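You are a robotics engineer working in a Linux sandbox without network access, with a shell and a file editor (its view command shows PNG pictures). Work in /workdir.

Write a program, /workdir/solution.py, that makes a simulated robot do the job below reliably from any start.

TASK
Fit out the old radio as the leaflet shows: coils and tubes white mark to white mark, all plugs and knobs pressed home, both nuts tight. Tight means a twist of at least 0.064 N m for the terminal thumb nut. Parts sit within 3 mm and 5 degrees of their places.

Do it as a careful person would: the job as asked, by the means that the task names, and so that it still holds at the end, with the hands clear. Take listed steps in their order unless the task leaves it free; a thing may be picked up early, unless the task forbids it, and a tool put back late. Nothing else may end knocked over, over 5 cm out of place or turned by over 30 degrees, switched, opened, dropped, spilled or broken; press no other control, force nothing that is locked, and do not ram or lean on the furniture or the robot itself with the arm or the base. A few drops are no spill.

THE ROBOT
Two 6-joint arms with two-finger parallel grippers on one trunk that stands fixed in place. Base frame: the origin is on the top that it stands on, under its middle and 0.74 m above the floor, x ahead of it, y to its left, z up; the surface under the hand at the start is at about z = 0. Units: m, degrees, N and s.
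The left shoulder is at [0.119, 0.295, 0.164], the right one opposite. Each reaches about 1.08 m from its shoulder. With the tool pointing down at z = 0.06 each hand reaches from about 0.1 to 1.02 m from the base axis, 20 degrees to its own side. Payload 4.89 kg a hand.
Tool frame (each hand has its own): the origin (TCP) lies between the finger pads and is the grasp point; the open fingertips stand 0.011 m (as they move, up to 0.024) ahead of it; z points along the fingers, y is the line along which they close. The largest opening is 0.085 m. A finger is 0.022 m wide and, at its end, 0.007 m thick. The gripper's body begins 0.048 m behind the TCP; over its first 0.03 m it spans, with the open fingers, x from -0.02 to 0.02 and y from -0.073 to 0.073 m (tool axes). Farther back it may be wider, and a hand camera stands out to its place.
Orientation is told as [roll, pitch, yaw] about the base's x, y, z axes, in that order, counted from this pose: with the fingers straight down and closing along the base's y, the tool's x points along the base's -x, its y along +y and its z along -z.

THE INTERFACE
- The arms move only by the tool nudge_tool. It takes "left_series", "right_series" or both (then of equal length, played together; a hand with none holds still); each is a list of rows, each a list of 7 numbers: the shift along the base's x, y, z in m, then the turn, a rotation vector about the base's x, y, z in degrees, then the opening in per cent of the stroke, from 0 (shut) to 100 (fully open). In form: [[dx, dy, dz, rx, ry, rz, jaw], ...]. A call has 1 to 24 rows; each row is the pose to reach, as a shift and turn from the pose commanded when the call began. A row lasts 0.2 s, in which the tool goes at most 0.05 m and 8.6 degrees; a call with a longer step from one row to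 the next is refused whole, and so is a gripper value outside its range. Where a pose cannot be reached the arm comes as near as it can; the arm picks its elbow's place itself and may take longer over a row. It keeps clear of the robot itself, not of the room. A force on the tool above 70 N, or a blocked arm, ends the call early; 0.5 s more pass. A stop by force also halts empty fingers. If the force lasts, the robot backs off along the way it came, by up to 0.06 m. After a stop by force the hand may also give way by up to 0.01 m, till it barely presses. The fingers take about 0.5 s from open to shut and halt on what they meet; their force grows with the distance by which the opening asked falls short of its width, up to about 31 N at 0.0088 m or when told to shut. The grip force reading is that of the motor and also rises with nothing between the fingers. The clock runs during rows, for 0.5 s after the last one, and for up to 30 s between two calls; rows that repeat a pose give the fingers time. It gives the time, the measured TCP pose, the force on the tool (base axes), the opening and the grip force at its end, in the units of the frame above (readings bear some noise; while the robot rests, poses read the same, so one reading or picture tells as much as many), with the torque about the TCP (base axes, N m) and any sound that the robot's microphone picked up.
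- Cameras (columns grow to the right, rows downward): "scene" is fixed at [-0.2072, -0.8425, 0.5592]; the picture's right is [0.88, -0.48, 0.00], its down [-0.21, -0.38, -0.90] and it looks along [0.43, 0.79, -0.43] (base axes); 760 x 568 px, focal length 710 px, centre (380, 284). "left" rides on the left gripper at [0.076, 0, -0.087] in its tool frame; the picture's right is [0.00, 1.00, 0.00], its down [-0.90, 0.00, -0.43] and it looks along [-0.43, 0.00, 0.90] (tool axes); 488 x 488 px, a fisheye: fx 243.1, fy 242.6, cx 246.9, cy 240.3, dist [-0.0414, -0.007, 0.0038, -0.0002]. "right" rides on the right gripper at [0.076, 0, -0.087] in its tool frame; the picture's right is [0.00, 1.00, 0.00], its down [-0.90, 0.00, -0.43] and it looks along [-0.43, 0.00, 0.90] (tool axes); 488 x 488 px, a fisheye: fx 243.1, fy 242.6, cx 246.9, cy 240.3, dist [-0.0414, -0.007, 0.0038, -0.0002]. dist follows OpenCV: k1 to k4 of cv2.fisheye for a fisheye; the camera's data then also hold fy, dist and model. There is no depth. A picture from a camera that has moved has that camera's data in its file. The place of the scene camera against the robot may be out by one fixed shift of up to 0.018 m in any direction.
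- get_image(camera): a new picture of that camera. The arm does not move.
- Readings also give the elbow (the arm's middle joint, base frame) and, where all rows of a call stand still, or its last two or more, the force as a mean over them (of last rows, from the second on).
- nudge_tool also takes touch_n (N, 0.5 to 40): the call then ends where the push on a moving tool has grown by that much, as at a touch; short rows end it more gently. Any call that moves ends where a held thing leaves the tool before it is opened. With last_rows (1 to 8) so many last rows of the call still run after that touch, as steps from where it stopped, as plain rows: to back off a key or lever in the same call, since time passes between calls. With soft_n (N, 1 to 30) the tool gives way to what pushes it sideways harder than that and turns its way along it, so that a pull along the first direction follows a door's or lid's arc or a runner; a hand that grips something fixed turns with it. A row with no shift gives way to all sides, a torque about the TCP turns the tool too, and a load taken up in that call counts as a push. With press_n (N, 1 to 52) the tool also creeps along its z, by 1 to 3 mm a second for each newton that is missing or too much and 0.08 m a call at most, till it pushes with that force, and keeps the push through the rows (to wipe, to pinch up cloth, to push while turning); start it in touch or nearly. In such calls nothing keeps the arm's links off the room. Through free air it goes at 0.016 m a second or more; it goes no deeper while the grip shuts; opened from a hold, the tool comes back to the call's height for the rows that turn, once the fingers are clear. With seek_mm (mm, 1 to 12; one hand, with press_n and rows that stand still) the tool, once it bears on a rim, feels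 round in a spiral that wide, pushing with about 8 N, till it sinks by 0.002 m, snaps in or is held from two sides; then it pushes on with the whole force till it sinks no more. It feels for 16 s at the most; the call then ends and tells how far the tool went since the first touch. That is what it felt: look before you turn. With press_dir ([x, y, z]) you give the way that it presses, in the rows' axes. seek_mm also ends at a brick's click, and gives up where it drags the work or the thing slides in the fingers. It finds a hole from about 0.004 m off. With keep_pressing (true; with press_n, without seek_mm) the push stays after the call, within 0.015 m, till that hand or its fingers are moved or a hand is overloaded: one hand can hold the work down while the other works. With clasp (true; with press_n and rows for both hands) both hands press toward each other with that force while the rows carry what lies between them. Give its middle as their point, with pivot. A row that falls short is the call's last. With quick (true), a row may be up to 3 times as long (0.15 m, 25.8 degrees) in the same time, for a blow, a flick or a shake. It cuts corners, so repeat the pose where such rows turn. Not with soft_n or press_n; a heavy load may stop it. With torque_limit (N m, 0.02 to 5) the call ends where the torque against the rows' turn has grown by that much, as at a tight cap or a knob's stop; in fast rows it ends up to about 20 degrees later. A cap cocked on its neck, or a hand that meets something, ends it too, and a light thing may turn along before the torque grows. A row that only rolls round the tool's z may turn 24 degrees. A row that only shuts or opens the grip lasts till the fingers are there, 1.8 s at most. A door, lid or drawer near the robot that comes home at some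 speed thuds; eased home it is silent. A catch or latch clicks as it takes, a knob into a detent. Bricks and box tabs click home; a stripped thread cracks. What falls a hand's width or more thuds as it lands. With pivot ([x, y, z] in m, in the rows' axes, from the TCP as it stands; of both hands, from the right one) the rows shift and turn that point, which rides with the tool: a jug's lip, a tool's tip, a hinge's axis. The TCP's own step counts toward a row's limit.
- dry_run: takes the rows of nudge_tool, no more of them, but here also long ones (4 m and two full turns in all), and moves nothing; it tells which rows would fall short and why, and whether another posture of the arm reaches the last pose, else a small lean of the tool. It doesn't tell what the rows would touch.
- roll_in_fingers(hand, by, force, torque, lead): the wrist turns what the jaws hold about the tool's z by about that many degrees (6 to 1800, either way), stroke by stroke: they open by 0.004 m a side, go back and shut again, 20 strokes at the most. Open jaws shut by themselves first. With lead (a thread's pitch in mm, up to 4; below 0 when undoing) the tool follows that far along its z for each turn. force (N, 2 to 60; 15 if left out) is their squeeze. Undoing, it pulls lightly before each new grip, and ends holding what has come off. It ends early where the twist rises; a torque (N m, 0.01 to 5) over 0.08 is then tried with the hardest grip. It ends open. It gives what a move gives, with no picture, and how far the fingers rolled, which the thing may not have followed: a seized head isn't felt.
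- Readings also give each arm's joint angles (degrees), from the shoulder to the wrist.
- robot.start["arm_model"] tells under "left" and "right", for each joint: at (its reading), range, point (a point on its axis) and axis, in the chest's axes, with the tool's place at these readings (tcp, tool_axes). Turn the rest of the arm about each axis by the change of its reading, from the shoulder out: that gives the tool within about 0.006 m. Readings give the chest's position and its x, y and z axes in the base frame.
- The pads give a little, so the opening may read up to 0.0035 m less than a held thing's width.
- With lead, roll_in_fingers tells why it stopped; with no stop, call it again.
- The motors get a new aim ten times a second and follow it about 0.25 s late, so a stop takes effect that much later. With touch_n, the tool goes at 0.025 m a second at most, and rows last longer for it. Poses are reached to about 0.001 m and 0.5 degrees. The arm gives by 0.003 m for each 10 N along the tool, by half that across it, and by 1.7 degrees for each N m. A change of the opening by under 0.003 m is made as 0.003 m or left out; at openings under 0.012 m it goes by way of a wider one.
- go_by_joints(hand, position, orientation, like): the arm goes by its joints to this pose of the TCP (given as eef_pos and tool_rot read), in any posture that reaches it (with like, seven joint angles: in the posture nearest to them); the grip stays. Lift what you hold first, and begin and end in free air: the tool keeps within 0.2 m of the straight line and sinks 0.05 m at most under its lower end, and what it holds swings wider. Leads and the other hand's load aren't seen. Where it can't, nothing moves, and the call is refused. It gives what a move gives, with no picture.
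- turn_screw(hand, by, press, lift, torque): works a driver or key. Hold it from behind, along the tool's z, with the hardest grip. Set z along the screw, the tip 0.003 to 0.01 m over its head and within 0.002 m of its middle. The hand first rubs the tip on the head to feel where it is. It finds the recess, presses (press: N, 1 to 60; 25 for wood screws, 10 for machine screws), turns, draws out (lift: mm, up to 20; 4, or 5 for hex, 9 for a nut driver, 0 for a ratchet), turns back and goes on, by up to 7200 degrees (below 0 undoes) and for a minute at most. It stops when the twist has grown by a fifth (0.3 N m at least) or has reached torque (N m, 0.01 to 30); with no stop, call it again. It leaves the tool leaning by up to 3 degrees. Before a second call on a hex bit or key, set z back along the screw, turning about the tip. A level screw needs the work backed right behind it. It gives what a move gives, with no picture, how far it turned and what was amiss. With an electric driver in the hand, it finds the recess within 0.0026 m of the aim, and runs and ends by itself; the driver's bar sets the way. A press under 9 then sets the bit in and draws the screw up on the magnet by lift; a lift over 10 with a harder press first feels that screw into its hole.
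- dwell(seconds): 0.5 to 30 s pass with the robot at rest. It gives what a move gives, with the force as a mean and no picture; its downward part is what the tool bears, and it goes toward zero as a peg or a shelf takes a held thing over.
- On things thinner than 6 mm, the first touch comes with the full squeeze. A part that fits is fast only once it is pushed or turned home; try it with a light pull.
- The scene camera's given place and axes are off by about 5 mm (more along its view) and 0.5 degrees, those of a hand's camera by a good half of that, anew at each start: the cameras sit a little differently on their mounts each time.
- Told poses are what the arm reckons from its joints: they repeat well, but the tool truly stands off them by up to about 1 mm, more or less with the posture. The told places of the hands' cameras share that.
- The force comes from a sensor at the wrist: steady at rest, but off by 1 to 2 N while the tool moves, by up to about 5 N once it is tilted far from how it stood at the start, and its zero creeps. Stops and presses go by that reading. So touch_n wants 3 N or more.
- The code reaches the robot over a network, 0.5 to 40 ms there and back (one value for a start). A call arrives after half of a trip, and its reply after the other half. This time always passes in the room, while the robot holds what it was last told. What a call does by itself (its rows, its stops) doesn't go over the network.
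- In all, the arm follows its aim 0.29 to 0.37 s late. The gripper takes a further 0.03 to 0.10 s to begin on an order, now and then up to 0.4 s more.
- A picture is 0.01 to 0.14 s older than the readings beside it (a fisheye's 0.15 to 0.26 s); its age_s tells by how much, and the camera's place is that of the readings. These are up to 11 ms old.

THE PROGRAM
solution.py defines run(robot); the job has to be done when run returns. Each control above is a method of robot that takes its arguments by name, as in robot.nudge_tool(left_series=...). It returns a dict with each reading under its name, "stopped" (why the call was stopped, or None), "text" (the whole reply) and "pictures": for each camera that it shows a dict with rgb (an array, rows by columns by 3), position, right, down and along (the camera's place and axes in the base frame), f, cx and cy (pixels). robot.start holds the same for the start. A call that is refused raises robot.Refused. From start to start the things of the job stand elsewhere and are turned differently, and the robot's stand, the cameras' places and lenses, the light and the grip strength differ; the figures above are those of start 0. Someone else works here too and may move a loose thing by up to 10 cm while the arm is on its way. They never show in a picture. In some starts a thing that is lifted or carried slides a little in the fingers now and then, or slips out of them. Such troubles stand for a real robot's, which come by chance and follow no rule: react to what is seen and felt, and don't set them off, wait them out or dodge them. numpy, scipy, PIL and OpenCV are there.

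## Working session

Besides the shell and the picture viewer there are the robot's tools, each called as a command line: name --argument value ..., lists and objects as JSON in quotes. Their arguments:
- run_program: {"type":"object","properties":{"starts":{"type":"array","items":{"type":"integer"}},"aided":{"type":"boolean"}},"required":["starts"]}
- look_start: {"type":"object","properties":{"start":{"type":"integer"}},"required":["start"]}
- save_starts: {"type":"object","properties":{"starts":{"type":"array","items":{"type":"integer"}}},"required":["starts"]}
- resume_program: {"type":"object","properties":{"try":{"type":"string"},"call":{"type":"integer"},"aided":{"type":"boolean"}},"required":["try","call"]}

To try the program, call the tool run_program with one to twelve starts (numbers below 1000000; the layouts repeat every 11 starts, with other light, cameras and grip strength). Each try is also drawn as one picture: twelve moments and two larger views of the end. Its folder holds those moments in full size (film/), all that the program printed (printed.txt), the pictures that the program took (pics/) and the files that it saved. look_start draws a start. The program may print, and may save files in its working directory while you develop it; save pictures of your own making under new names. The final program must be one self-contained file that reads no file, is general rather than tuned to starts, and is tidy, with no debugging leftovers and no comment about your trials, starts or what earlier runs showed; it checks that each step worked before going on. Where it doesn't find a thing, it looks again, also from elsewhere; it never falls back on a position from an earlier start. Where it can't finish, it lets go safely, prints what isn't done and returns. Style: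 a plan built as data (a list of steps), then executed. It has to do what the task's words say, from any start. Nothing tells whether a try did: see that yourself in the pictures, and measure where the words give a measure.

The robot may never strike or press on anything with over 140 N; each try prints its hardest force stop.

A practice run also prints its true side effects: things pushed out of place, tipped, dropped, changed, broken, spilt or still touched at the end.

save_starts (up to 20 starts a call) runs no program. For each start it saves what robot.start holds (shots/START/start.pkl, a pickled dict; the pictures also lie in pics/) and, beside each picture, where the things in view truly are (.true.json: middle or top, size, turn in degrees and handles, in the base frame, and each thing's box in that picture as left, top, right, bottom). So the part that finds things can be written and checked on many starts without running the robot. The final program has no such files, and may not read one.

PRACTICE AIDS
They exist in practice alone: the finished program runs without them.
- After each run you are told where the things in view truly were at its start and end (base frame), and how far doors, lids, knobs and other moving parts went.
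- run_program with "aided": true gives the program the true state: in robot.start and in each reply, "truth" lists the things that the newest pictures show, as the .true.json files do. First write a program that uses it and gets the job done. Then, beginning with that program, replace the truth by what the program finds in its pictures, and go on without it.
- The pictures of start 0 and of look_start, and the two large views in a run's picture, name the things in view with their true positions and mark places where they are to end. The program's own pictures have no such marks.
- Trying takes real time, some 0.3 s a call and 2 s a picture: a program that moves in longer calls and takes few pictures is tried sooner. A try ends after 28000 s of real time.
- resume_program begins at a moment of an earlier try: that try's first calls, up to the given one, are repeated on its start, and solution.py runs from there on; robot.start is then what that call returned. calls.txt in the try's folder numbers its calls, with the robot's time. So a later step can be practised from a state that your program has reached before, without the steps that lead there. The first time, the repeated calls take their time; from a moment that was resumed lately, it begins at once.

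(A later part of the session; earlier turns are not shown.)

```bash
cd /workdir; cat dev/a_core.py dev/b_motion.py
```

```text
import copy
import itertools
from dataclasses import dataclass, replace

import cv2
import numpy as np
from scipy import ndimage
from scipy.spatial.transform import Rotation

# ---------------------------------------------------------------------------------------------
# Geometry helpers (metres and degrees; a pose is a 4 x 4 matrix)
# ---------------------------------------------------------------------------------------------

MM = 0.001
X, Y, Z = np.eye(3)
DOWN = np.diag([-1.0, 1.0, -1.0])
HANDS = ("left", "right")


class Trouble(Exception):
    """A step did not work as planned."""


def other(hand):
    return "left" if hand == "right" else "right"


def norm(v):
    return np.linalg.norm(v, axis=-1)


def unit(v):
    v = np.asarray(v, float)
    return v / np.maximum(norm(v), 1e-12)[..., None]


def wrap(angle):
    return (angle + 180.0) % 360.0 - 180.0


def heading(v):
    return float(np.degrees(np.arctan2(v[1], v[0])))


def angle_between(a, b):
    return float(np.degrees(np.arccos(np.clip(unit(a) @ unit(b), -1, 1))))


def turn(vector):
    return Rotation.from_rotvec(vector, degrees=True).as_matrix()


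def turn_vector(matrix):
    return Rotation.from_matrix(matrix).as_rotvec(degrees=True)


def pose(position=(0, 0, 0), axes=None):
    result = np.eye(4)
    result[:3, 3] = position
    if axes is not None:
        result[:3, :3] = axes
    return result


def frame(position, z, x):
    """The pose whose z axis is z and whose x axis lies nearest to x."""
    z = unit(z)
    y = unit(np.cross(z, x))
    return pose(position, np.column_stack([np.cross(y, z), y, z]))


def inverse(t):
    return pose(-t[:3, :3].T @ t[:3, 3], t[:3, :3].T)


def apply(t, points):
    return np.asarray(points, float) @ t[:3, :3].T + t[:3, 3]


def shifted(t, shift):
    return pose(t[:3, 3] + shift, t[:3, :3])


def spun(t, angle):
    """The pose turned about its own z axis."""
    return t @ pose(axes=turn(Z * angle))


def backed(t, distance):
    """The pose drawn back along its own z axis."""
    return t @ pose(-distance * Z)


def pointing_down(position, yaw=0.0):
    return pose(position, turn(Z * yaw) @ DOWN)


def blend(a, b, share):
    swing = turn_vector(b[:3, :3] @ a[:3, :3].T)
    return pose(a[:3, 3] + (b[:3, 3] - a[:3, 3]) * share, turn(swing * share) @ a[:3, :3])


def apart(a, b):
    """Distance and angle between two poses."""
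    return norm(b[:3, 3] - a[:3, 3]), norm(turn_vector(b[:3, :3] @ a[:3, :3].T))


# ---------------------------------------------------------------------------------------------
# The arms: kinematics and a hull of balls
# ---------------------------------------------------------------------------------------------

STROKE = 0.085
CAMERA_MOUNT = frame((0.076, 0, -0.087), (-0.4286, 0, 0.9035), Y)


def finger_reach(gap):
    """How far the fingertips stand ahead of the TCP at an opening."""
    return np.interp(gap, [0.0, 0.02, 0.04, 0.06, 0.085], [0.024, 0.0238, 0.0222, 0.0187, 0.011])


def hand_balls(gap):
    """Balls (x, y, z, radius) in the tool frame that cover the gripper and its camera."""
    tip, half = finger_reach(gap), gap / 2
    balls = [(0, 0, z, 0.040) for z in (-0.105, -0.135)]
    balls += [(0, 0, -0.072, 0.026), (0.081, 0, -0.098, 0.023), (0.05, 0, -0.11, 0.018)]
    for side in (-1, 1):
        balls += [(x, side * (half + 0.004), tip - back, 0.0042)
                  for x in (-0.0075, 0, 0.0075) for back in (0.004, 0.012, 0.02, 0.028)]
        balls += [(x, side * (half + 0.011), tip - 0.038, 0.011) for x in (-0.005, 0.005)]
        balls += [(0, side * (half + 0.013), tip - 0.055, 0.018),
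                  (0, side * (0.032 + 0.5 * half), -0.07, 0.021),
                  (0, side * 0.03, -0.075, 0.024)]
    return np.array(balls)


class Arm:
    """A six-joint arm; the left one is the mirror image of the right one."""

    UPPER, FORE, OFFSET, WRIST, TOOL = 0.425, 0.392, 0.134, 0.1, 0.242

    def __init__(self, name, start):
        model = start["arm_model"][name]
        self.mirror = np.array([1.0, 1.0 if name == "right" else -1.0, 1.0])
        self.shoulder = (np.array(model["point"][0]) + start["chest position"]) * self.mirror
        self.limits = np.delete(np.array(model["range"]), 2, axis=0) + [1.0, -1.0]

    def links(self, joints):
        """For rows of joint angles: points along the arm, its sideways axis and the tool's pose."""
        q = np.radians(np.atleast_2d(joints))[:, :, None]
        out = np.cos(q[:, 0]) * X + np.sin(q[:, 0]) * Y
        side = np.cross(Z, out)

        def leaning(angle):
            return np.sin(angle) * out + np.cos(angle) * Z

        pitch = q[:, 1] + q[:, 2] - q[:, 3]
        elbow = self.shoulder + self.UPPER * leaning(q[:, 1])
        wrist = elbow + self.FORE * leaning(q[:, 1] + q[:, 2])
        link = leaning(pitch + np.pi / 2)
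        centre = wrist + self.OFFSET * side + self.WRIST * link
        z = np.cos(q[:, 4]) * side - np.sin(q[:, 4]) * leaning(pitch)
        x = -link * np.cos(q[:, 5]) - np.cross(z, link) * np.sin(q[:, 5])
        x, z = x * self.mirror, z * self.mirror
        tool = np.tile(np.eye(4), (len(q), 1, 1))
        tool[:, :3] = np.stack([x, np.cross(z, x), z, centre * self.mirror + self.TOOL * z], -1)
        points = [np.broadcast_to(self.shoulder, elbow.shape), elbow, wrist, centre]
        return [p * self.mirror for p in points], side * self.mirror, tool

    def tool(self, joints):
        return self.links(joints)[2][0]

    def solve(self, tool):
        """The elbow-up joint angles that reach a pose, or None."""
        x, z, tcp = (tool[:3, i] * self.mirror for i in (0, 2, 3))
        centre = tcp - self.TOOL * z - self.shoulder
        radius = np.hypot(*centre[:2])
        if radius < self.OFFSET + 0.02:
            return None
        pan = np.arctan2(centre[1], centre[0]) - np.arcsin(self.OFFSET / radius)
        out, side = np.array([[np.cos(pan), np.sin(pan), 0], [-np.sin(pan), np.cos(pan), 0]])
        pitch = np.arctan2(-z @ out, -z[2])
        link = np.cos(pitch) * out - np.sin(pitch) * Z
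        wrist = centre - self.WRIST * link
        ahead, up = wrist @ out, wrist[2]
        bend = (ahead ** 2 + up ** 2 - self.UPPER ** 2 - self.FORE ** 2) / (2 * self.UPPER * self.FORE)
        if abs(bend) > 0.97 or abs(z @ side) > 0.96:
            return None
        bend = np.arccos(bend)
        lift = np.arctan2(ahead, up) - np.arctan2(self.FORE * np.sin(bend),
                                                  self.UPPER + self.FORE * np.cos(bend))
        roll = np.arctan2(-x @ np.cross(z, link), -x @ link)
        joints = np.degrees([pan, lift, bend, lift + bend - pitch, np.arccos(z @ side), roll])
        inside = np.all(joints >= self.limits[:, 0]) and np.all(joints <= self.limits[:, 1])
        return joints if inside else None

    def balls(self, joints, gap, load=None):
        """Hulls of the shoulder with the upper arm, of the forearm with the wrist, and of the hand."""
        (shoulder, elbow, wrist, centre), side, tool = self.links(joints)

        def rod(a, b, radius, count):
            share = np.linspace(0, 1, count)[None, :, None]
            points = a[:, None] * (1 - share) + b[:, None] * share
            return np.concatenate([points, np.full_like(points[..., :1], radius)], -1)

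        bend = wrist + self.OFFSET * side
        along = tool[:, :3, 2]
        near = [rod(shoulder - 0.15 * Z, shoulder - 0.11 * Z, 0.076, 2),
                rod(shoulder - 0.07 * Z, shoulder + 0.02 * Z, 0.063, 4),
                rod(shoulder + 0.04 * side, shoulder + 0.158 * side, 0.063, 5),
                rod(shoulder + 0.138 * side, elbow + 0.138 * side, 0.053, 13),
                rod(elbow + 0.02 * side, elbow + 0.158 * side, 0.062, 5)]
        far = [rod(elbow + 0.007 * side, wrist + 0.007 * side, 0.042, 14),
               rod(wrist - 0.013 * side, bend, 0.044, 6),
               rod(bend - 0.2 * (centre - bend), centre, 0.044, 5),
               rod(centre - 0.02 * along, centre + 0.09 * along, 0.044, 5)]
        local = hand_balls(gap) if load is None else np.vstack([hand_balls(gap), load])
        hand = np.empty((len(tool), len(local), 4))
        hand[..., :3] = local[:, :3] @ tool[:, :3, :3].transpose(0, 2, 1) + tool[:, None, :3, 3]
        hand[..., 3] = local[:, 3]
        return np.concatenate(near, 1), np.concatenate(far, 1), hand


def ball_gap(a, b):
    """The least gap between two sets of balls, for each row of the first."""
    squares = (a[..., :3] ** 2).sum(-1)[..., None] + (b[..., :3] ** 2).sum(-1)[..., None, :]
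    squares -= 2 * a[..., :3] @ np.swapaxes(b[..., :3], -1, -2)
    return (np.sqrt(np.maximum(squares, 0)) - a[..., 3:] - b[..., None, :, 3]).min((-1, -2))


# ---------------------------------------------------------------------------------------------
# The room as obstacles
# ---------------------------------------------------------------------------------------------

@dataclass
class Solid:
    """A box, or with round=True a cylinder about z, given by its middle and half sizes."""
    place: np.ndarray
    half: tuple
    round: bool = False

    def distance(self, points):
        local = (points - self.place[:3, 3]) @ self.place[:3, :3]
        if self.round:
            over = np.stack([norm(local[..., :2]) - self.half[0], abs(local[..., 2]) - self.half[2]], -1)
        else:
            over = abs(local) - self.half
        return norm(np.maximum(over, 0)) + np.minimum(over.max(-1), 0)


def moved(solids, place):
    copies = [copy.copy(solid) for solid in solids]
    for solid in copies:
        solid.place = place @ solid.place
    return copies


def solid_gap(solids, balls, enough=0.03):
    """For each row of balls: its least gap to the solids, counted up to `enough`."""
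    gap = np.full(balls.shape[:-1], enough)
    x, y, z = np.moveaxis(balls[..., :3], -1, 0)
    for solid in solids:
        middle, span = solid.place[:3, 3], abs(solid.place[:3, :3]) @ solid.half + enough
        near = ((abs(z - middle[2]) < span[2] + balls[..., 3]) & (abs(x - middle[0]) < span[0] + balls[..., 3])
                & (abs(y - middle[1]) < span[1] + balls[..., 3]))
        if near.any():
            gap[near] = np.minimum(gap[near], solid.distance(balls[near][:, :3]) - balls[near][:, 3])
    return gap.min(-1)


TRUNK = [Solid(pose((0, 0, 0.05)), (0.05, 0.05, 0.05), True),
         Solid(pose((-0.01, 0, 0.1)), (0.095, 0.035, 0.035)),
         Solid(frame((-0.125, 0, 0.61), (-0.25, 0, 0.97), X), (0.04, 0.04, 0.53), True)]


class Room:
    """What the arms have to keep clear of: walls and named groups of solids."""

    def __init__(self):
        self.left_wall, self.back_wall = 0.575, 0.66
        self.solids = {}

    def gap(self, balls, without=()):
        walls = np.minimum(self.left_wall - balls[..., 1], self.back_wall - balls[..., 0])
        solids = [s for name, group in self.solids.items() if name not in without for s in group]
        return np.minimum((walls - balls[..., 3]).min(-1), solid_gap(solids + TRUNK, balls))


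# ---------------------------------------------------------------------------------------------
# Moving
# ---------------------------------------------------------------------------------------------

ROW_SHIFT, ROW_TURN, ROW_ROLL, CALL_ROWS = 0.045, 8.0, 20, 24
SELF_MARGIN = 0.02  # the robot stops by itself when its links come about this near each other
YIELD = 0.0004  # how far the arm gives for each newton
PARKING = [np.array([pan, lift, bend, lift + bend, 90.0, 0.0])
           for pan in range(-10, 120, 20) for lift, bend in ((0, 90), (0, 60), (-20, 100), (-5, 35))]
PARKING += [np.array([pan, -5, 35, 30, 90.0, 0.0]) for pan in (-40, -80, -120, -150)]


class Body:
    """The two arms: what they read, where they may go, and the calls that move them."""

    def __init__(self, robot, room):
        self.robot, self.room, self.state = robot, room, robot.start
        self.arms = {hand: Arm(hand, robot.start) for hand in HANDS}
        self.aim = {hand: self.tool(hand) for hand in HANDS}
        self.jaw = {hand: self.gap(hand) for hand in HANDS}
        self.load = dict.fromkeys(HANDS)
        self.heard = ""

    def tool(self, hand):
        axes = Rotation.from_euler("xyz", self.state[hand + "_tool_rot"], degrees=True).as_matrix()
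        return pose(self.state[hand + "_eef_pos"], axes @ DOWN)

    def joints(self, hand):
        return np.delete(self.state[hand + "_joint angles"], 2)

    def gap(self, hand):
        return self.state[hand + "_finger_gap"]

    def squeeze(self, hand):
        return self.state[hand + "_grip_force"]

    def force(self, hand):
        return np.array(self.state[hand + "_force"])

    def hull(self, hand, joints=None, gap=None):
        """Balls over an arm and its load, or, with a gap, over the empty hand at that opening."""
        joints = self.joints(hand) if joints is None else joints
        if gap is not None:
            return self.arms[hand].balls(joints, gap)
        return self.arms[hand].balls(joints, max(self.gap(hand), self.jaw[hand]), self.load[hand])

    def bare_hull(self):
        """Balls over both arms as they stand, without their loads."""
        return np.vstack([np.concatenate(self.hull(hand, gap=self.gap(hand)), 1)[0] for hand in HANDS])

    def clearance(self, hand, joints, gap=None, without=()):
        """For rows of joint angles: how far the arm keeps from the room, itself and the other shoulder."""
        near, far, tool = self.hull(hand, joints, gap)
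        arm = np.minimum(self.room.gap(np.concatenate([near[:, 6:], far], 1)),
                         (far[..., 2] - far[..., 3]).min(-1))
        outer = np.concatenate([far[:, 10:], self.arms[hand].balls(joints, STROKE)[2]], 1)
        own = np.minimum(ball_gap(outer, near[:, :-7]), ball_gap(outer, self.hull(other(hand))[0][:, :6]))
        return np.minimum(np.minimum(arm - 0.008, own - SELF_MARGIN), self.room.gap(tool, without))

    def spacing(self, hand, joints, others=None, gap=None):
        """For rows of joint angles: how far the arm keeps from the other one."""
        return ball_gap(np.concatenate(self.hull(hand, joints, gap), 1),
                        np.concatenate(self.hull(other(hand), others), 1))

    def room_to_move(self, hand, joints):
        tool = self.hull(hand, joints)[2]
        above = (tool[..., 2] - tool[..., 3]).min(-1)
        return np.minimum(np.minimum(self.clearance(hand, joints), above), self.spacing(hand, joints) - SELF_MARGIN)

    def track(self, hand, poses):
        """Joint angles along straight lines through the poses, or None where the arm cannot follow."""
        dense = list(poses[:1])
        for a, b in zip(poses, poses[1:]):
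            shift, angle = apart(a, b)
            count = int(max(shift / 0.012, angle / 6)) + 1
            dense += [blend(a, b, (i + 1) / count) for i in range(count)]
        joints = [self.arms[hand].solve(p) for p in dense]
        if any(q is None for q in joints) or abs(np.diff(joints, axis=0)).max(initial=0) > 40:
            return None
        return np.array(joints)

    def leeway(self, hand, poses, gap=None, without=()):
        """How far the arm would keep from everything that stays put on its way through the poses."""
        joints = self.track(hand, poses)
        return -np.inf if joints is None else self.clearance(hand, joints, gap, without).min()

    def call(self, name, **arguments):
        try:
            self.state = getattr(self.robot, name)(**arguments)
        except self.robot.Refused as reason:
            raise Trouble(f"{name} was refused: {reason}") from reason
        self.heard += str(self.state.get("heard") or "")
        return self.state["stopped"]

    def follow(self, hand, poses, **options):
        """Play poses as rows; returns why the motion was stopped, if it was."""
        for first in range(0, len(poses), CALL_ROWS):
            base, rows = self.aim[hand], []
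            for target in poses[first:first + CALL_ROWS]:
                swing = turn_vector(target[:3, :3] @ base[:3, :3].T)
                opening = np.clip(100 * self.jaw[hand] / STROKE, 0, 100)
                rows.append([float(v) for v in (*(target[:3, 3] - base[:3, 3]), *swing, opening)])
            stopped = self.call("nudge_tool", **{hand + "_series": rows}, **options)
            off, swing = apart(self.tool(hand), target)
            short = f"{hand} hand out of reach" in self.state["text"]
            astray = (off > 0.0025 or swing > 1.5) and (short or norm(self.force(hand)) < 8)
            self.aim[hand] = self.tool(hand) if stopped or astray else target
            if stopped and "left the tool" in stopped:
                raise Trouble(f"the {hand} hand has lost its hold")
            if stopped:
                return stopped
            if astray and short:
                raise Trouble(f"the {hand} hand fell short of its aim")
        return None

    def slide(self, hand, target, speed=0.1, **options):
        """A straight move; returns why it was stopped, if it was."""
        start = self.aim[hand]
        shift, angle = apart(start, target)
        count = int(max(shift / min(0.2 * speed, ROW_SHIFT), angle / ROW_TURN)) + 1
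        return self.follow(hand, [blend(start, target, (i + 1) / count) for i in range(count)], **options)

    def glide(self, hand, target, speed=0.1):
        """A straight move that is expected to meet nothing."""
        stopped = self.slide(hand, target, speed)
        if stopped:
            raise Trouble(f"the {hand} hand was {stopped}")

    def settle(self, hand, target, tip=(0, 0, 0)):
        """Come to a pose nearby in steps, taking out the arm's error; last that at a tip in the tool frame."""
        for distance in (0.008, 0.004):
            self.glide(hand, backed(target, distance))
            self.aim[hand] = self.tool(hand)
        self.glide(hand, shifted(self.aim[hand], apply(target, tip) - apply(self.aim[hand], tip)))

    def feel(self, hand, target, force=6, speed=0.025):
        """Go toward a pose till the hand touches something; returns how much of the way is left."""
        self.slide(hand, target, speed, touch_n=force)
        return (target[:3, 3] - self.tool(hand)[:3, 3]) @ target[:3, 2]

    def press(self, hand, force, **options):
        """Press down, then ease off; returns the height that the tool had under the push."""
        free = self.force(hand)[2]
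        self.rest(hand, 12, press_n=force, press_dir=[0, 0, -1], **options)
        pressed = self.tool(hand)
        self.aim[hand] = shifted(pressed, -Z * YIELD * max(self.force(hand)[2] - free, 0))
        self.slide(hand, pressed)
        self.aim[hand] = self.tool(hand)
        return pressed[2, 3]

    def sink(self, hand, force, floor):
        """Press down, giving way to the sides, till something snaps or the tool sinks no more.

        Returns how far above the floor the tool stays.
        """
        for _ in range(3):
            before = self.tool(hand)[2, 3]
            height = self.press(hand, force, soft_n=2)
            if self.snapped() or before - height < 0.001 or height < floor - 0.002:
                break
        return height - floor

    def snapped(self):
        return "snap" in self.heard or "click" in self.heard

    def held_down(self, hand):
        """Whether what the hand holds withstands a light pull."""
        start = self.aim[hand]
        held = bool(self.slide(hand, shifted(start, 0.008 * Z), 0.008, touch_n=5))
        if held:
            self.slide(hand, start)
        return held

    def roll(self, hand, angle, lead, **options):
        """Turn what lies between the fingers, stroke by stroke; returns how far, and why that ended early."""
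        stopped = self.call("roll_in_fingers", hand=hand, by=angle, lead=lead, **options)
        self.aim[hand] = self.tool(hand)
        self.jaw[hand] = 0 if self.squeeze(hand) > 5 else self.gap(hand)
        return self.state["fingers rolled"], stopped or ""

    def face(self, hand, wrist):
        """Roll the hand till its last joint stands at an angle, or as near to it as it goes."""
        arm = self.arms[hand]
        self.spin(hand, (np.clip(wrap(wrist), *arm.limits[5] * 0.98) - self.joints(hand)[5]) * arm.mirror[1])

    def wrist_after(self, hand, angle):
        return self.joints(hand)[5] + angle * self.arms[hand].mirror[1]

    def spin(self, hand, angle):
        """Roll the hand about its own axis."""
        count = int(abs(angle) / ROW_ROLL) + 1
        stopped = self.follow(hand, [spun(self.aim[hand], angle * (i + 1) / count) for i in range(count)])
        if stopped:
            raise Trouble(f"the {hand} hand was {stopped}")

    def rest(self, hand, rows=2, **options):
        return self.follow(hand, [self.aim[hand]] * rows, **options)

    def grip(self, hand, gap):
        self.jaw[hand] = gap
        self.rest(hand, 3)

    def route(self, hand, goal, margin=0.02):
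        """Joint angles to pass through on a free way to the goal, or None."""
        arm, start = self.arms[hand], self.joints(hand)
        nodes = [start, goal]
        for tool in arm.links(np.linspace(start, goal, 4))[2]:
            for back, rise in ((0.04, 0), (0, 0.05), (0, 0.12), (0.1, 0.05), (0, 0.22)):
                nodes.append(arm.solve(shifted(tool, rise * Z - back * tool[:3, 2])))
        for pan, (lift, bend) in itertools.product((-20, 5, 30, 55, 80), ((-15, 115), (10, 95), (0, 70), (-5, 35))):
            nodes += [np.array([pan, lift, bend, lift + bend, 90, end[5]]) for end in (start, goal)]
        nodes = np.array([q for q in nodes if q is not None])
        slack = self.room_to_move(hand, nodes)
        need = np.minimum(margin, slack - 0.002)
        keep = (slack > margin) | (np.arange(len(nodes)) < 2) | (slack > slack[:2].min() + 0.004)
        nodes, need = nodes[keep], need[keep]
        cost = norm((nodes[:, None] - nodes[None]) * [1, 1, 0.8, 0.4, 0.4, 0.2]) + 8
        checked = set()
        while True:
            total, before = np.full(len(nodes), np.inf), np.zeros(len(nodes), int)
            total[0] = 0
            for _ in range(5):
                ways = total[:, None] + cost
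                better = ways.min(0) < total
                total[better], before[better] = ways.min(0)[better], ways.argmin(0)[better]
            if np.isinf(total[1]):
                return None
            way = [1]
            while way[0] != 0:
                way.insert(0, before[way[0]])
            legs = [leg for leg in zip(way, way[1:]) if leg not in checked]
            if not legs:
                return nodes[way]
            i, j = legs[0]
            checked.add((i, j))
            count = int(norm((nodes[j] - nodes[i]) * [1, 1, 1, 0.5, 0.5, 0.2]) / 1.5) + 3
            steps = np.linspace(nodes[i], nodes[j], count)
            tcp = arm.links(steps)[2][:, :3, 3]
            allowed = np.minimum(need[i] + 0.2 * norm(tcp - tcp[0]), need[j] + 0.2 * norm(tcp - tcp[-1]))
            if np.any(self.room_to_move(hand, steps) < np.minimum(allowed, max(min(need[i], need[j]), 0.6 * margin))):
                cost[i, j] = np.inf

    def drive(self, hand, way):
        """Go through joint angles, starting and ending gently."""
        dense = np.vstack([np.linspace(a, b, 80) for a, b in zip(way, way[1:])])
        tools = self.arms[hand].links(dense)[2]
        spin = Rotation.from_matrix(tools[1:, :3, :3] @ tools[:-1, :3, :3].transpose(0, 2, 1)).magnitude()
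        effort = np.max([norm(np.diff(tools[:, :3, 3], axis=0)) / ROW_SHIFT, np.degrees(spin) / ROW_TURN,
                         abs(np.diff(dense, axis=0)).max(1) / 9], 0)
        effort = np.concatenate([[0], np.cumsum(effort)])
        count = int(effort[-1]) + 2
        pace = np.array([0.5] + [1.0] * (count - 1) + [0.5])
        marks = np.cumsum(pace) / pace.sum() * effort[-1]
        joints = np.column_stack([np.interp(marks, effort, column) for column in dense.T])
        stopped = self.follow(hand, list(self.arms[hand].links(joints)[2]))
        if stopped:
            raise Trouble(f"the {hand} arm was {stopped}")

    def make_way(self, hand, joints, enough):
        """Park the other arm so that this one has room at the given rows of joint angles."""
        idle = other(hand)
        present, now = self.spacing(hand, joints).min(), self.joints(idle)
        if present > enough:
            return
        spots = [np.append(spot[:5], now[5]) for spot in PARKING]
        spots = [(min(self.spacing(hand, joints, spot).min(), enough + 0.01), spot) for spot in spots
                 if self.room_to_move(idle, spot)[0] > 0.003]
        for space, spot in sorted(spots, key=lambda s: norm(s[1] - now) - 5000 * s[0]):
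            way = self.route(idle, spot) if space > present + 0.003 else None
            if way is not None:
                self.drive(idle, way)
                return

    def park(self, hand):
        """Take a hand up and to its own side."""
        for spot in sorted(PARKING, key=lambda spot: abs(spot[0] - 15)):
            spot = np.append(spot[:5], self.joints(hand)[5])
            way = self.route(hand, spot) if self.room_to_move(hand, spot)[0] > 0.015 else None
            if way is not None:
                return self.drive(hand, way)

    def travel(self, hand, target, then=(), alone=True):
        """A planned move through free air.

        With `alone`, the other arm first makes way for it and for the poses that are to follow.
        """
        needed = self.track(hand, [target, *then])
        if needed is None or self.clearance(hand, needed[0])[0] < -0.003:
            raise Trouble(f"the {hand} hand cannot reach {target[:3, 3].round(3)}")
        whole = np.vstack([np.linspace(self.joints(hand), needed[0], 15), needed])
        for keep_free, enough, margin in ((needed, 0.06, 0.02), (whole, 0.08, 0.02), (whole, 0.2, 0.007)):
            if alone:
                self.make_way(hand, keep_free, enough)
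            way = self.route(hand, needed[0], margin) if self.spacing(hand, needed).min() > 0.015 * alone else None
            if way is not None:
                return self.drive(hand, way)
        raise Trouble(f"the {hand} arm finds no free way to {target[:3, 3].round(3)}")
```

```bash
cd /workdir; cat dev/c1_vision.py dev/c2_shapes.py
```

```text
# ---------------------------------------------------------------------------------------------
# Pictures, and fitting a thing's edges to them
# ---------------------------------------------------------------------------------------------

class View:
    """A hand camera's picture, with where both hands were and what the robot hides in it."""

    def __init__(self, picture, hand, tools, balls, mounts):
        self.hand, self.tools, self.mounts = hand, tools, mounts
        self.rgb = np.asarray(picture["rgb"], np.uint8)
        self.tone = cv2.GaussianBlur(np.sqrt(self.rgb + np.float32(5)), (0, 0), 0.7)
        self.focal = np.array([picture["f"], picture["fy"]])
        self.middle = np.array([picture["cx"], picture["cy"]])
        self.lens = np.append(np.array(picture["dist"])[::-1], 1.0)
        self.depth = np.full(self.rgb.shape[:2], 9.0, np.float32)
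        self.depth = self.behind(balls).depth

    def behind(self, balls):
        """The same view, with what lies behind the balls counted as hidden."""
        view, layer = copy.copy(self), np.full_like(self.depth, 9.0)
        centres = apply(inverse(self.place()), balls[:, :3])
        ring = circle((0, 0, 0), 1, 14)[0]
        for i in np.argsort(-norm(centres)):
            distance, radius = norm(centres[i]), balls[i, 3]
            if distance > 1.3 * radius and centres[i, 2] > 0.2 * distance:
                rim = apply(frame(centres[i], centres[i], X), ring * 1.05 * radius - Z * radius ** 2 / distance)
                cv2.fillConvexPoly(layer, np.round(self.pixels(rim)).astype(np.int32), float(distance))
        view.depth = np.minimum(self.depth, layer)
        return view

    def place(self, carrier=None):
        """The camera's pose in the base frame, or in the tool frame of the hand named as carrier."""
        place = self.tools[self.hand] @ self.mounts[self.hand]
        return place if carrier is None else inverse(self.tools[carrier]) @ place

    def pixels(self, local):
        off_axis = np.maximum(norm(local[..., :2]), 1e-9)
        angle = np.arctan2(off_axis, local[..., 2])
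        scale = angle * np.polyval(self.lens, angle ** 2) / off_axis
        return local[..., :2] * scale[..., None] * self.focal + self.middle

    def sample(self, image, pixels):
        flat = pixels.reshape(-1, 2).astype(np.float32)
        padded = np.resize(flat, (len(flat) // 512 + 1, 512, 2))
        values = cv2.remap(image, padded, None, cv2.INTER_LINEAR)
        return values.reshape(-1, *image.shape[2:])[:len(flat)].reshape(*pixels.shape[:-1], *image.shape[2:])

    def sees(self, local):
        """Which points (camera frame) lie in the picture and are not hidden."""
        pixels = self.pixels(local)
        size = len(self.depth)
        inside = (norm(pixels - self.middle) < 0.5 * size) & (abs(pixels - size / 2).max(-1) < size / 2 - 6)
        cells = np.clip(np.round(pixels).astype(int), 0, size - 1)
        return inside & (self.depth[cells[..., 1], cells[..., 0]] > norm(local))


def circle(middle, radius, count):
    """Points on a level circle, and its direction at each."""
    angles = (np.arange(count) + 0.5) * 2 * np.pi / count
    out = np.stack([np.cos(angles), np.sin(angles), 0 * angles], -1)
    return np.add(middle, radius * out), np.cross(Z, out)


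def stretch(a, b, count):
    """Points on a straight line, and its direction at each."""
    return np.linspace(a, b, count + 2)[1:-1], np.tile(unit(np.subtract(b, a)), (count, 1))


def oblong(middle, half_x, half_y, count_x, count_y):
    corners = np.add(middle, np.array([(-1, -1, 0), (1, -1, 0), (1, 1, 0), (-1, 1, 0)]) * (half_x, half_y, 0))
    return [stretch(corners[i], corners[(i + 1) % 4], count_y if i % 2 else count_x) for i in range(4)]


def edge_rows(lines, contrast=0):
    """Rows of point, direction and contrast (+1: brighter on the left of the direction, -1: darker)."""
    return np.vstack([np.column_stack([p, d, np.full(len(p), contrast)]) for p, d in lines])


def sight_lines(points, eye):
    """Samples along the way from each point toward the eye."""
    steps = np.array([1.5, 3, 5, 8, 11, 15, 20, 26, 33, 41, 50, 60, 72, 86, 102]) / 1000
    return points[:, None] + unit(eye - points)[:, None] * steps[:, None]


def unblocked(points, eye, solids):
    """Which points the solids leave in sight."""
    lines, free = sight_lines(points, eye), np.ones(len(points), bool)
    for solid in solids:
        near = np.flatnonzero(free & (norm(points - solid.place[:3, 3]) < 0.11 + norm(solid.half)))
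        free[near] = solid.distance(lines[near]).min(-1) > -0.0004
    return free


def find_edges(view, local, directions, contrast, reach):
    """Search across each expected edge: its normal, how far off the edge lies (pixels), its weight."""
    pixels = view.pixels(local)
    along = unit(view.pixels(local + 1e-4 * directions) - pixels)
    normal = np.stack([-along[:, 1], along[:, 0]], -1)
    steps = np.arange(-reach - 1.5, reach + 1.51, 0.5)
    across = pixels[:, None] + steps[:, None] * normal[:, None]
    profile = np.mean([view.sample(view.tone, across + k * along[:, None]) for k in (-0.8, 0, 0.8)], 0)
    change, steps = profile[:, :-3] - profile[:, 3:], steps[:-3] + 0.75
    strength = np.where(contrast[:, None] == 0, norm(change),
                        np.maximum(change.sum(-1) * contrast[:, None], 0) / 1.7)
    middle = strength[:, 1:-1]
    peaks = (middle >= strength[:, :-2]) & (middle > strength[:, 2:])
    merit = peaks * np.minimum(middle, 2.5) * np.exp(-0.6 * (steps[1:-1] / reach) ** 2)
    best, rows = merit.argmax(1) + 1, np.arange(len(pixels))
    before, peak, after = (strength[rows, best + k] for k in (-1, 0, 1))
    offset = steps[best] + 0.25 * (before - after) / np.minimum(before - 2 * peak + after, -1e-6)
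    return normal, offset, np.clip((peak - 0.35) / 0.9, 0, 1) * (merit.max(1) > 0)


def nudged(place, change):
    return place @ pose(change[:3], turn(change[3:6]))


def fit(shape, place, views, sigma, reaches=(5, 3, 2, 1.5), carrier=None, camera_sigma=None):
    """Move a shape from `place` till its edges lie on those in the views.

    `sigma` is how far it may be off along and about its own axes. With `camera_sigma`, the first
    view's camera may be off as well. Returns the pose, the share of its edges that were found there,
    and the change to that camera.
    """
    spread = np.concatenate([sigma, np.full(6, 1e-9) if camera_sigma is None else camera_sigma]) + 1e-9
    probe = np.tile([1e-5] * 3 + [1e-2] * 3, 2)
    change, support = np.zeros(12), 0.0

    def relative(view, values):
        camera = view.place(carrier)
        if view.hand == views[0].hand:
            camera = nudged(camera, values[6:])
        return inverse(camera) @ nudged(place, values)

    for reach in reaches:
        slopes, offsets, weights = [], [], []
        for view in views:
            now = relative(view, change)
            eye = inverse(now)[:3, 3]
            edges = shape.edges(eye)
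            edges = edges[view.sees(apply(now, edges[:, :3]))]
            if len(edges) == 0:
                continue
            local = apply(now, edges[:, :3])
            normal, offset, weight = find_edges(view, local, edges[:, 3:6] @ now[:3, :3].T, edges[:, 6], reach)
            pixels, slope = view.pixels(local), np.zeros((len(edges), 12))
            for i in np.flatnonzero(spread > 1e-8):
                moved = view.pixels(apply(relative(view, change + probe * np.eye(12)[i]), edges[:, :3]))
                slope[:, i] = ((moved - pixels) * normal).sum(-1) / probe[i] * spread[i]
            slopes.append(slope)
            offsets.append(offset)
            weights.append(weight)
        if sum(map(len, offsets)) < 12:
            return place, 0.0, np.zeros(6)
        slope, offset, weight = np.vstack(slopes), np.concatenate(offsets), np.concatenate(weights)
        step = np.zeros(12)
        for width in (1.0, 0.7, 0.5, 0.4, 0.4, 0.4):
            trust = weight / (1 + ((offset - slope @ step) / (width * reach)) ** 2) ** 2 / reach
            step = np.linalg.solve(slope.T @ (slope * trust[:, None]) + np.eye(12),
                                   slope.T @ (trust * offset) - change / spread)
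        change += step * spread
        support = float(np.mean(weight * np.exp(-0.5 * ((offset - slope @ step) / 0.8) ** 2)))
    return nudged(place, change), support, change[6:]


# ---------------------------------------------------------------------------------------------
# The shapes of the radio and its parts (tables in mm)
# ---------------------------------------------------------------------------------------------

class Turned:
    """A round body about an upright axis, given by its outline as (height, radius) pairs."""

    def __init__(self, outline, at=(0, 0), spacing=2.5):
        self.heights, self.radii = np.array(outline, float).T * MM
        low, high = self.heights[0], self.heights[-1]
        self.foot = np.append(at, 0) * MM
        self.place = pose(self.foot + Z * (low + high) / 2)
        self.half = np.array([self.radii.max(), self.radii.max(), (high - low) / 2])
        self.stations = np.array([
            (z0 + (z1 - z0) * share, r0 + (r1 - r0) * share, (r1 - r0) / (z1 - z0))
            for (z0, r0), (z1, r1) in zip(outline, outline[1:]) if z1 > z0
            for share in np.linspace(0, 1, int((z1 - z0) / spacing) + 3)[1:-1]]) * (MM, MM, 1)

    def radius(self, height):
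        return np.interp(height, self.heights, self.radii)

    def distance(self, points):
        local = (points - self.place[:3, 3]) @ self.place[:3, :3]
        radius = self.radius(local[..., 2] + self.heights[0] + self.half[2])
        over = np.stack([norm(local[..., :2]) - radius, abs(local[..., 2]) - self.half[2]], -1)
        return norm(np.maximum(over, 0)) + np.minimum(over.max(-1), 0)

    def ring(self, height, radius=None, count=None):
        radius = self.radius(height * MM) if radius is None else radius * MM
        return circle(self.foot + Z * height * MM, radius, count or int(12 + radius / MM))

    def contour(self, eye):
        """Its outline as seen from the eye; rows of stretches that have none hold NaN."""
        eye = eye - self.foot
        height, radius, slope = np.tile(self.stations, (2, 1)).T
        cosine = (radius + slope * (eye[2] - height)) / max(norm(eye[:2]), 1e-6)
        swing = np.arccos(np.where(abs(cosine) < 0.95, cosine, np.nan)) * np.repeat([1, -1], len(self.stations))
        angle = np.arctan2(eye[1], eye[0]) + swing
        out = np.stack([np.cos(angle), np.sin(angle), 0 * angle], -1)
        return self.foot + radius[:, None] * out + height[:, None] * Z, unit(slope[:, None] * out + Z)


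class Shape:
    """Bodies that hide what lies behind them, and the edges that show on them."""

    def __init__(self, bodies, *marks):
        self.bodies, self.marks = bodies, np.vstack(marks)

    def lines(self, eye):
        contours = [edge_rows([body.contour(eye)]) for body in self.bodies if isinstance(body, Turned)]
        return np.vstack([self.marks] + contours)

    def edges(self, eye):
        lines = self.lines(eye)
        lines = lines[np.isfinite(lines[:, 0])]
        return lines[unblocked(lines[:, :3], eye, self.bodies)]


BOARD, SOCKET_TOP = (180, 88, 25), 41
SOCKETS = [((i - 2.5) * 56, 52) for i in range(6)]
DRUMS = [((-128, -42), 29, 51), ((-42, -42), 29, 51), ((40, -46), 19, 39)]
POSTS, COLLAR_TOP, POST_TOP = [(100, -48), (150, -48)], 37, 48
PIN_OFFSET, PIN_LENGTH, SHAFT_LENGTH = 5.66, 13, 15
BELLY = 0.063  # where along a plug it is widest


def block(x, y, half_x, half_y, top):
    return Solid(pose(np.array((x, y, top / 2)) * MM), np.array((half_x, half_y, top / 2)) * MM)


def patch(x, y, z, half_x, half_y, count_x, count_y):
    return oblong(np.array((x, y, z)) * MM, half_x * MM, half_y * MM, count_x, count_y)


def radio_shape():
    """The radio: x runs along the row of sockets, whose white marks face -y."""
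    bodies, plain, bright, dark = [block(0, 0, *BOARD)], [], [], []
    for index, (x, y) in enumerate(SOCKETS):
        bodies.append(block(x, y, 19, 19, SOCKET_TOP))
        plain += patch(x, y, SOCKET_TOP, 19, 19, 4, 4)
        bright += patch(x, y - 15.15, SOCKET_TOP + 0.1, 2.25, 4.6, 2, 2)
        (plain if index in (0, 2, 3) else bright).extend(patch(x, y - 29, BOARD[2] + 0.3, 16.3, 6.5, 5, 3))
        for u, (v, radius) in itertools.product((-1, 1), ((-1, 1.8), (1, 1.5))):
            hole = np.array((x + u * PIN_OFFSET, y + v * PIN_OFFSET, SOCKET_TOP))
            dark.append(circle(hole * MM, radius * MM, 4))
    for at, radius, top in DRUMS:
        drum = Turned([(27, radius), (top, radius)], at, 7)
        bodies += [drum, Turned([(top, 3), (top + SHAFT_LENGTH - 2, 3)], at, 4)]
        plain.append(drum.ring(top, count=30))
    for x, y in POSTS:
        post = Turned([(BOARD[2], 8.9), (28, 8.9), (28, 7), (COLLAR_TOP, 7)], (x, y), 20)
        bodies += [post, Turned([(COLLAR_TOP, 2.2), (POST_TOP - 2, 2.2)], (x, y), 4)]
        plain += [post.ring(BOARD[2], count=10), post.ring(COLLAR_TOP, count=10)]
        bright += patch(x, y - 22.1, BOARD[2] + 0.3, 14.7, 6.2, 5, 3)
    return Shape(bodies, edge_rows(plain), edge_rows(bright, 1), edge_rows(dark, -1))


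def round_shape(outline, rings):
    body = Turned(outline)
    return Shape([body], edge_rows([body.ring(*ring) for ring in rings]))


def keyed(shape):
    """A coil or tube with its white mark, which faces +x; z runs up from its foot."""
    out = shape.bodies[0].radii[0] / MM + 0.3
    corners = np.array([(out, y, z) for y, z in ((2.5, 1), (2.5, 16.4), (-2.5, 16.4), (-2.5, 1))]) * MM
    mark = [stretch(a, b, count) for a, b, count in zip(corners, corners[1:], (8, 2, 8))]
    return Shape(shape.bodies, shape.marks, edge_rows(mark, 1))


RADIO = radio_shape()
HOLDER = Shape([block(0, 0, 86, 60, 20)], edge_rows(patch(0, 0, 20, 86, 60, 16, 12)))
LEAFLET = [Solid(pose(axes=turn(Y * 30)) @ pose((0.04, 0, 0.153)), np.array((0.044, 0.216, 0.156)))]
COIL = round_shape([(0, 15.8), (22.5, 15.8), (22.5, 16.5), (57.5, 16.5), (57.5, 15.8), (62.3, 15.8),
                    (62.3, 18), (65.7, 18)], [(0,), (22.5, 16.5), (57.5, 16.5), (62.3, 18), (65.7,)])
TUBE = round_shape([(0, 15), (24, 15), (24, 12.4), (34, 14.4), (43.2, 16), (52, 17.3), (60, 18.4), (66, 18.3),
                    (72, 16.2), (78, 11.8), (84, 11.3), (89, 7), (91, 0)], [(0,), (24, 15), (43.2,)])
DIAL = round_shape([(0, 35), (1.6, 35), (10, 17.3), (23, 17.3), (25, 15.3)], [(1.6, 35, 60), (25, 15.3, 30)])
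KNOB = round_shape([(0, 21), (1, 21), (8, 11.6), (23, 11.6), (25, 10.2)], [(1, 21, 50), (25, 10.2, 30)])
NUT = round_shape([(0, 8.8), (10.8, 8.8)], [(0,), (10.8,), (10.8, 2.3, 8)])
```

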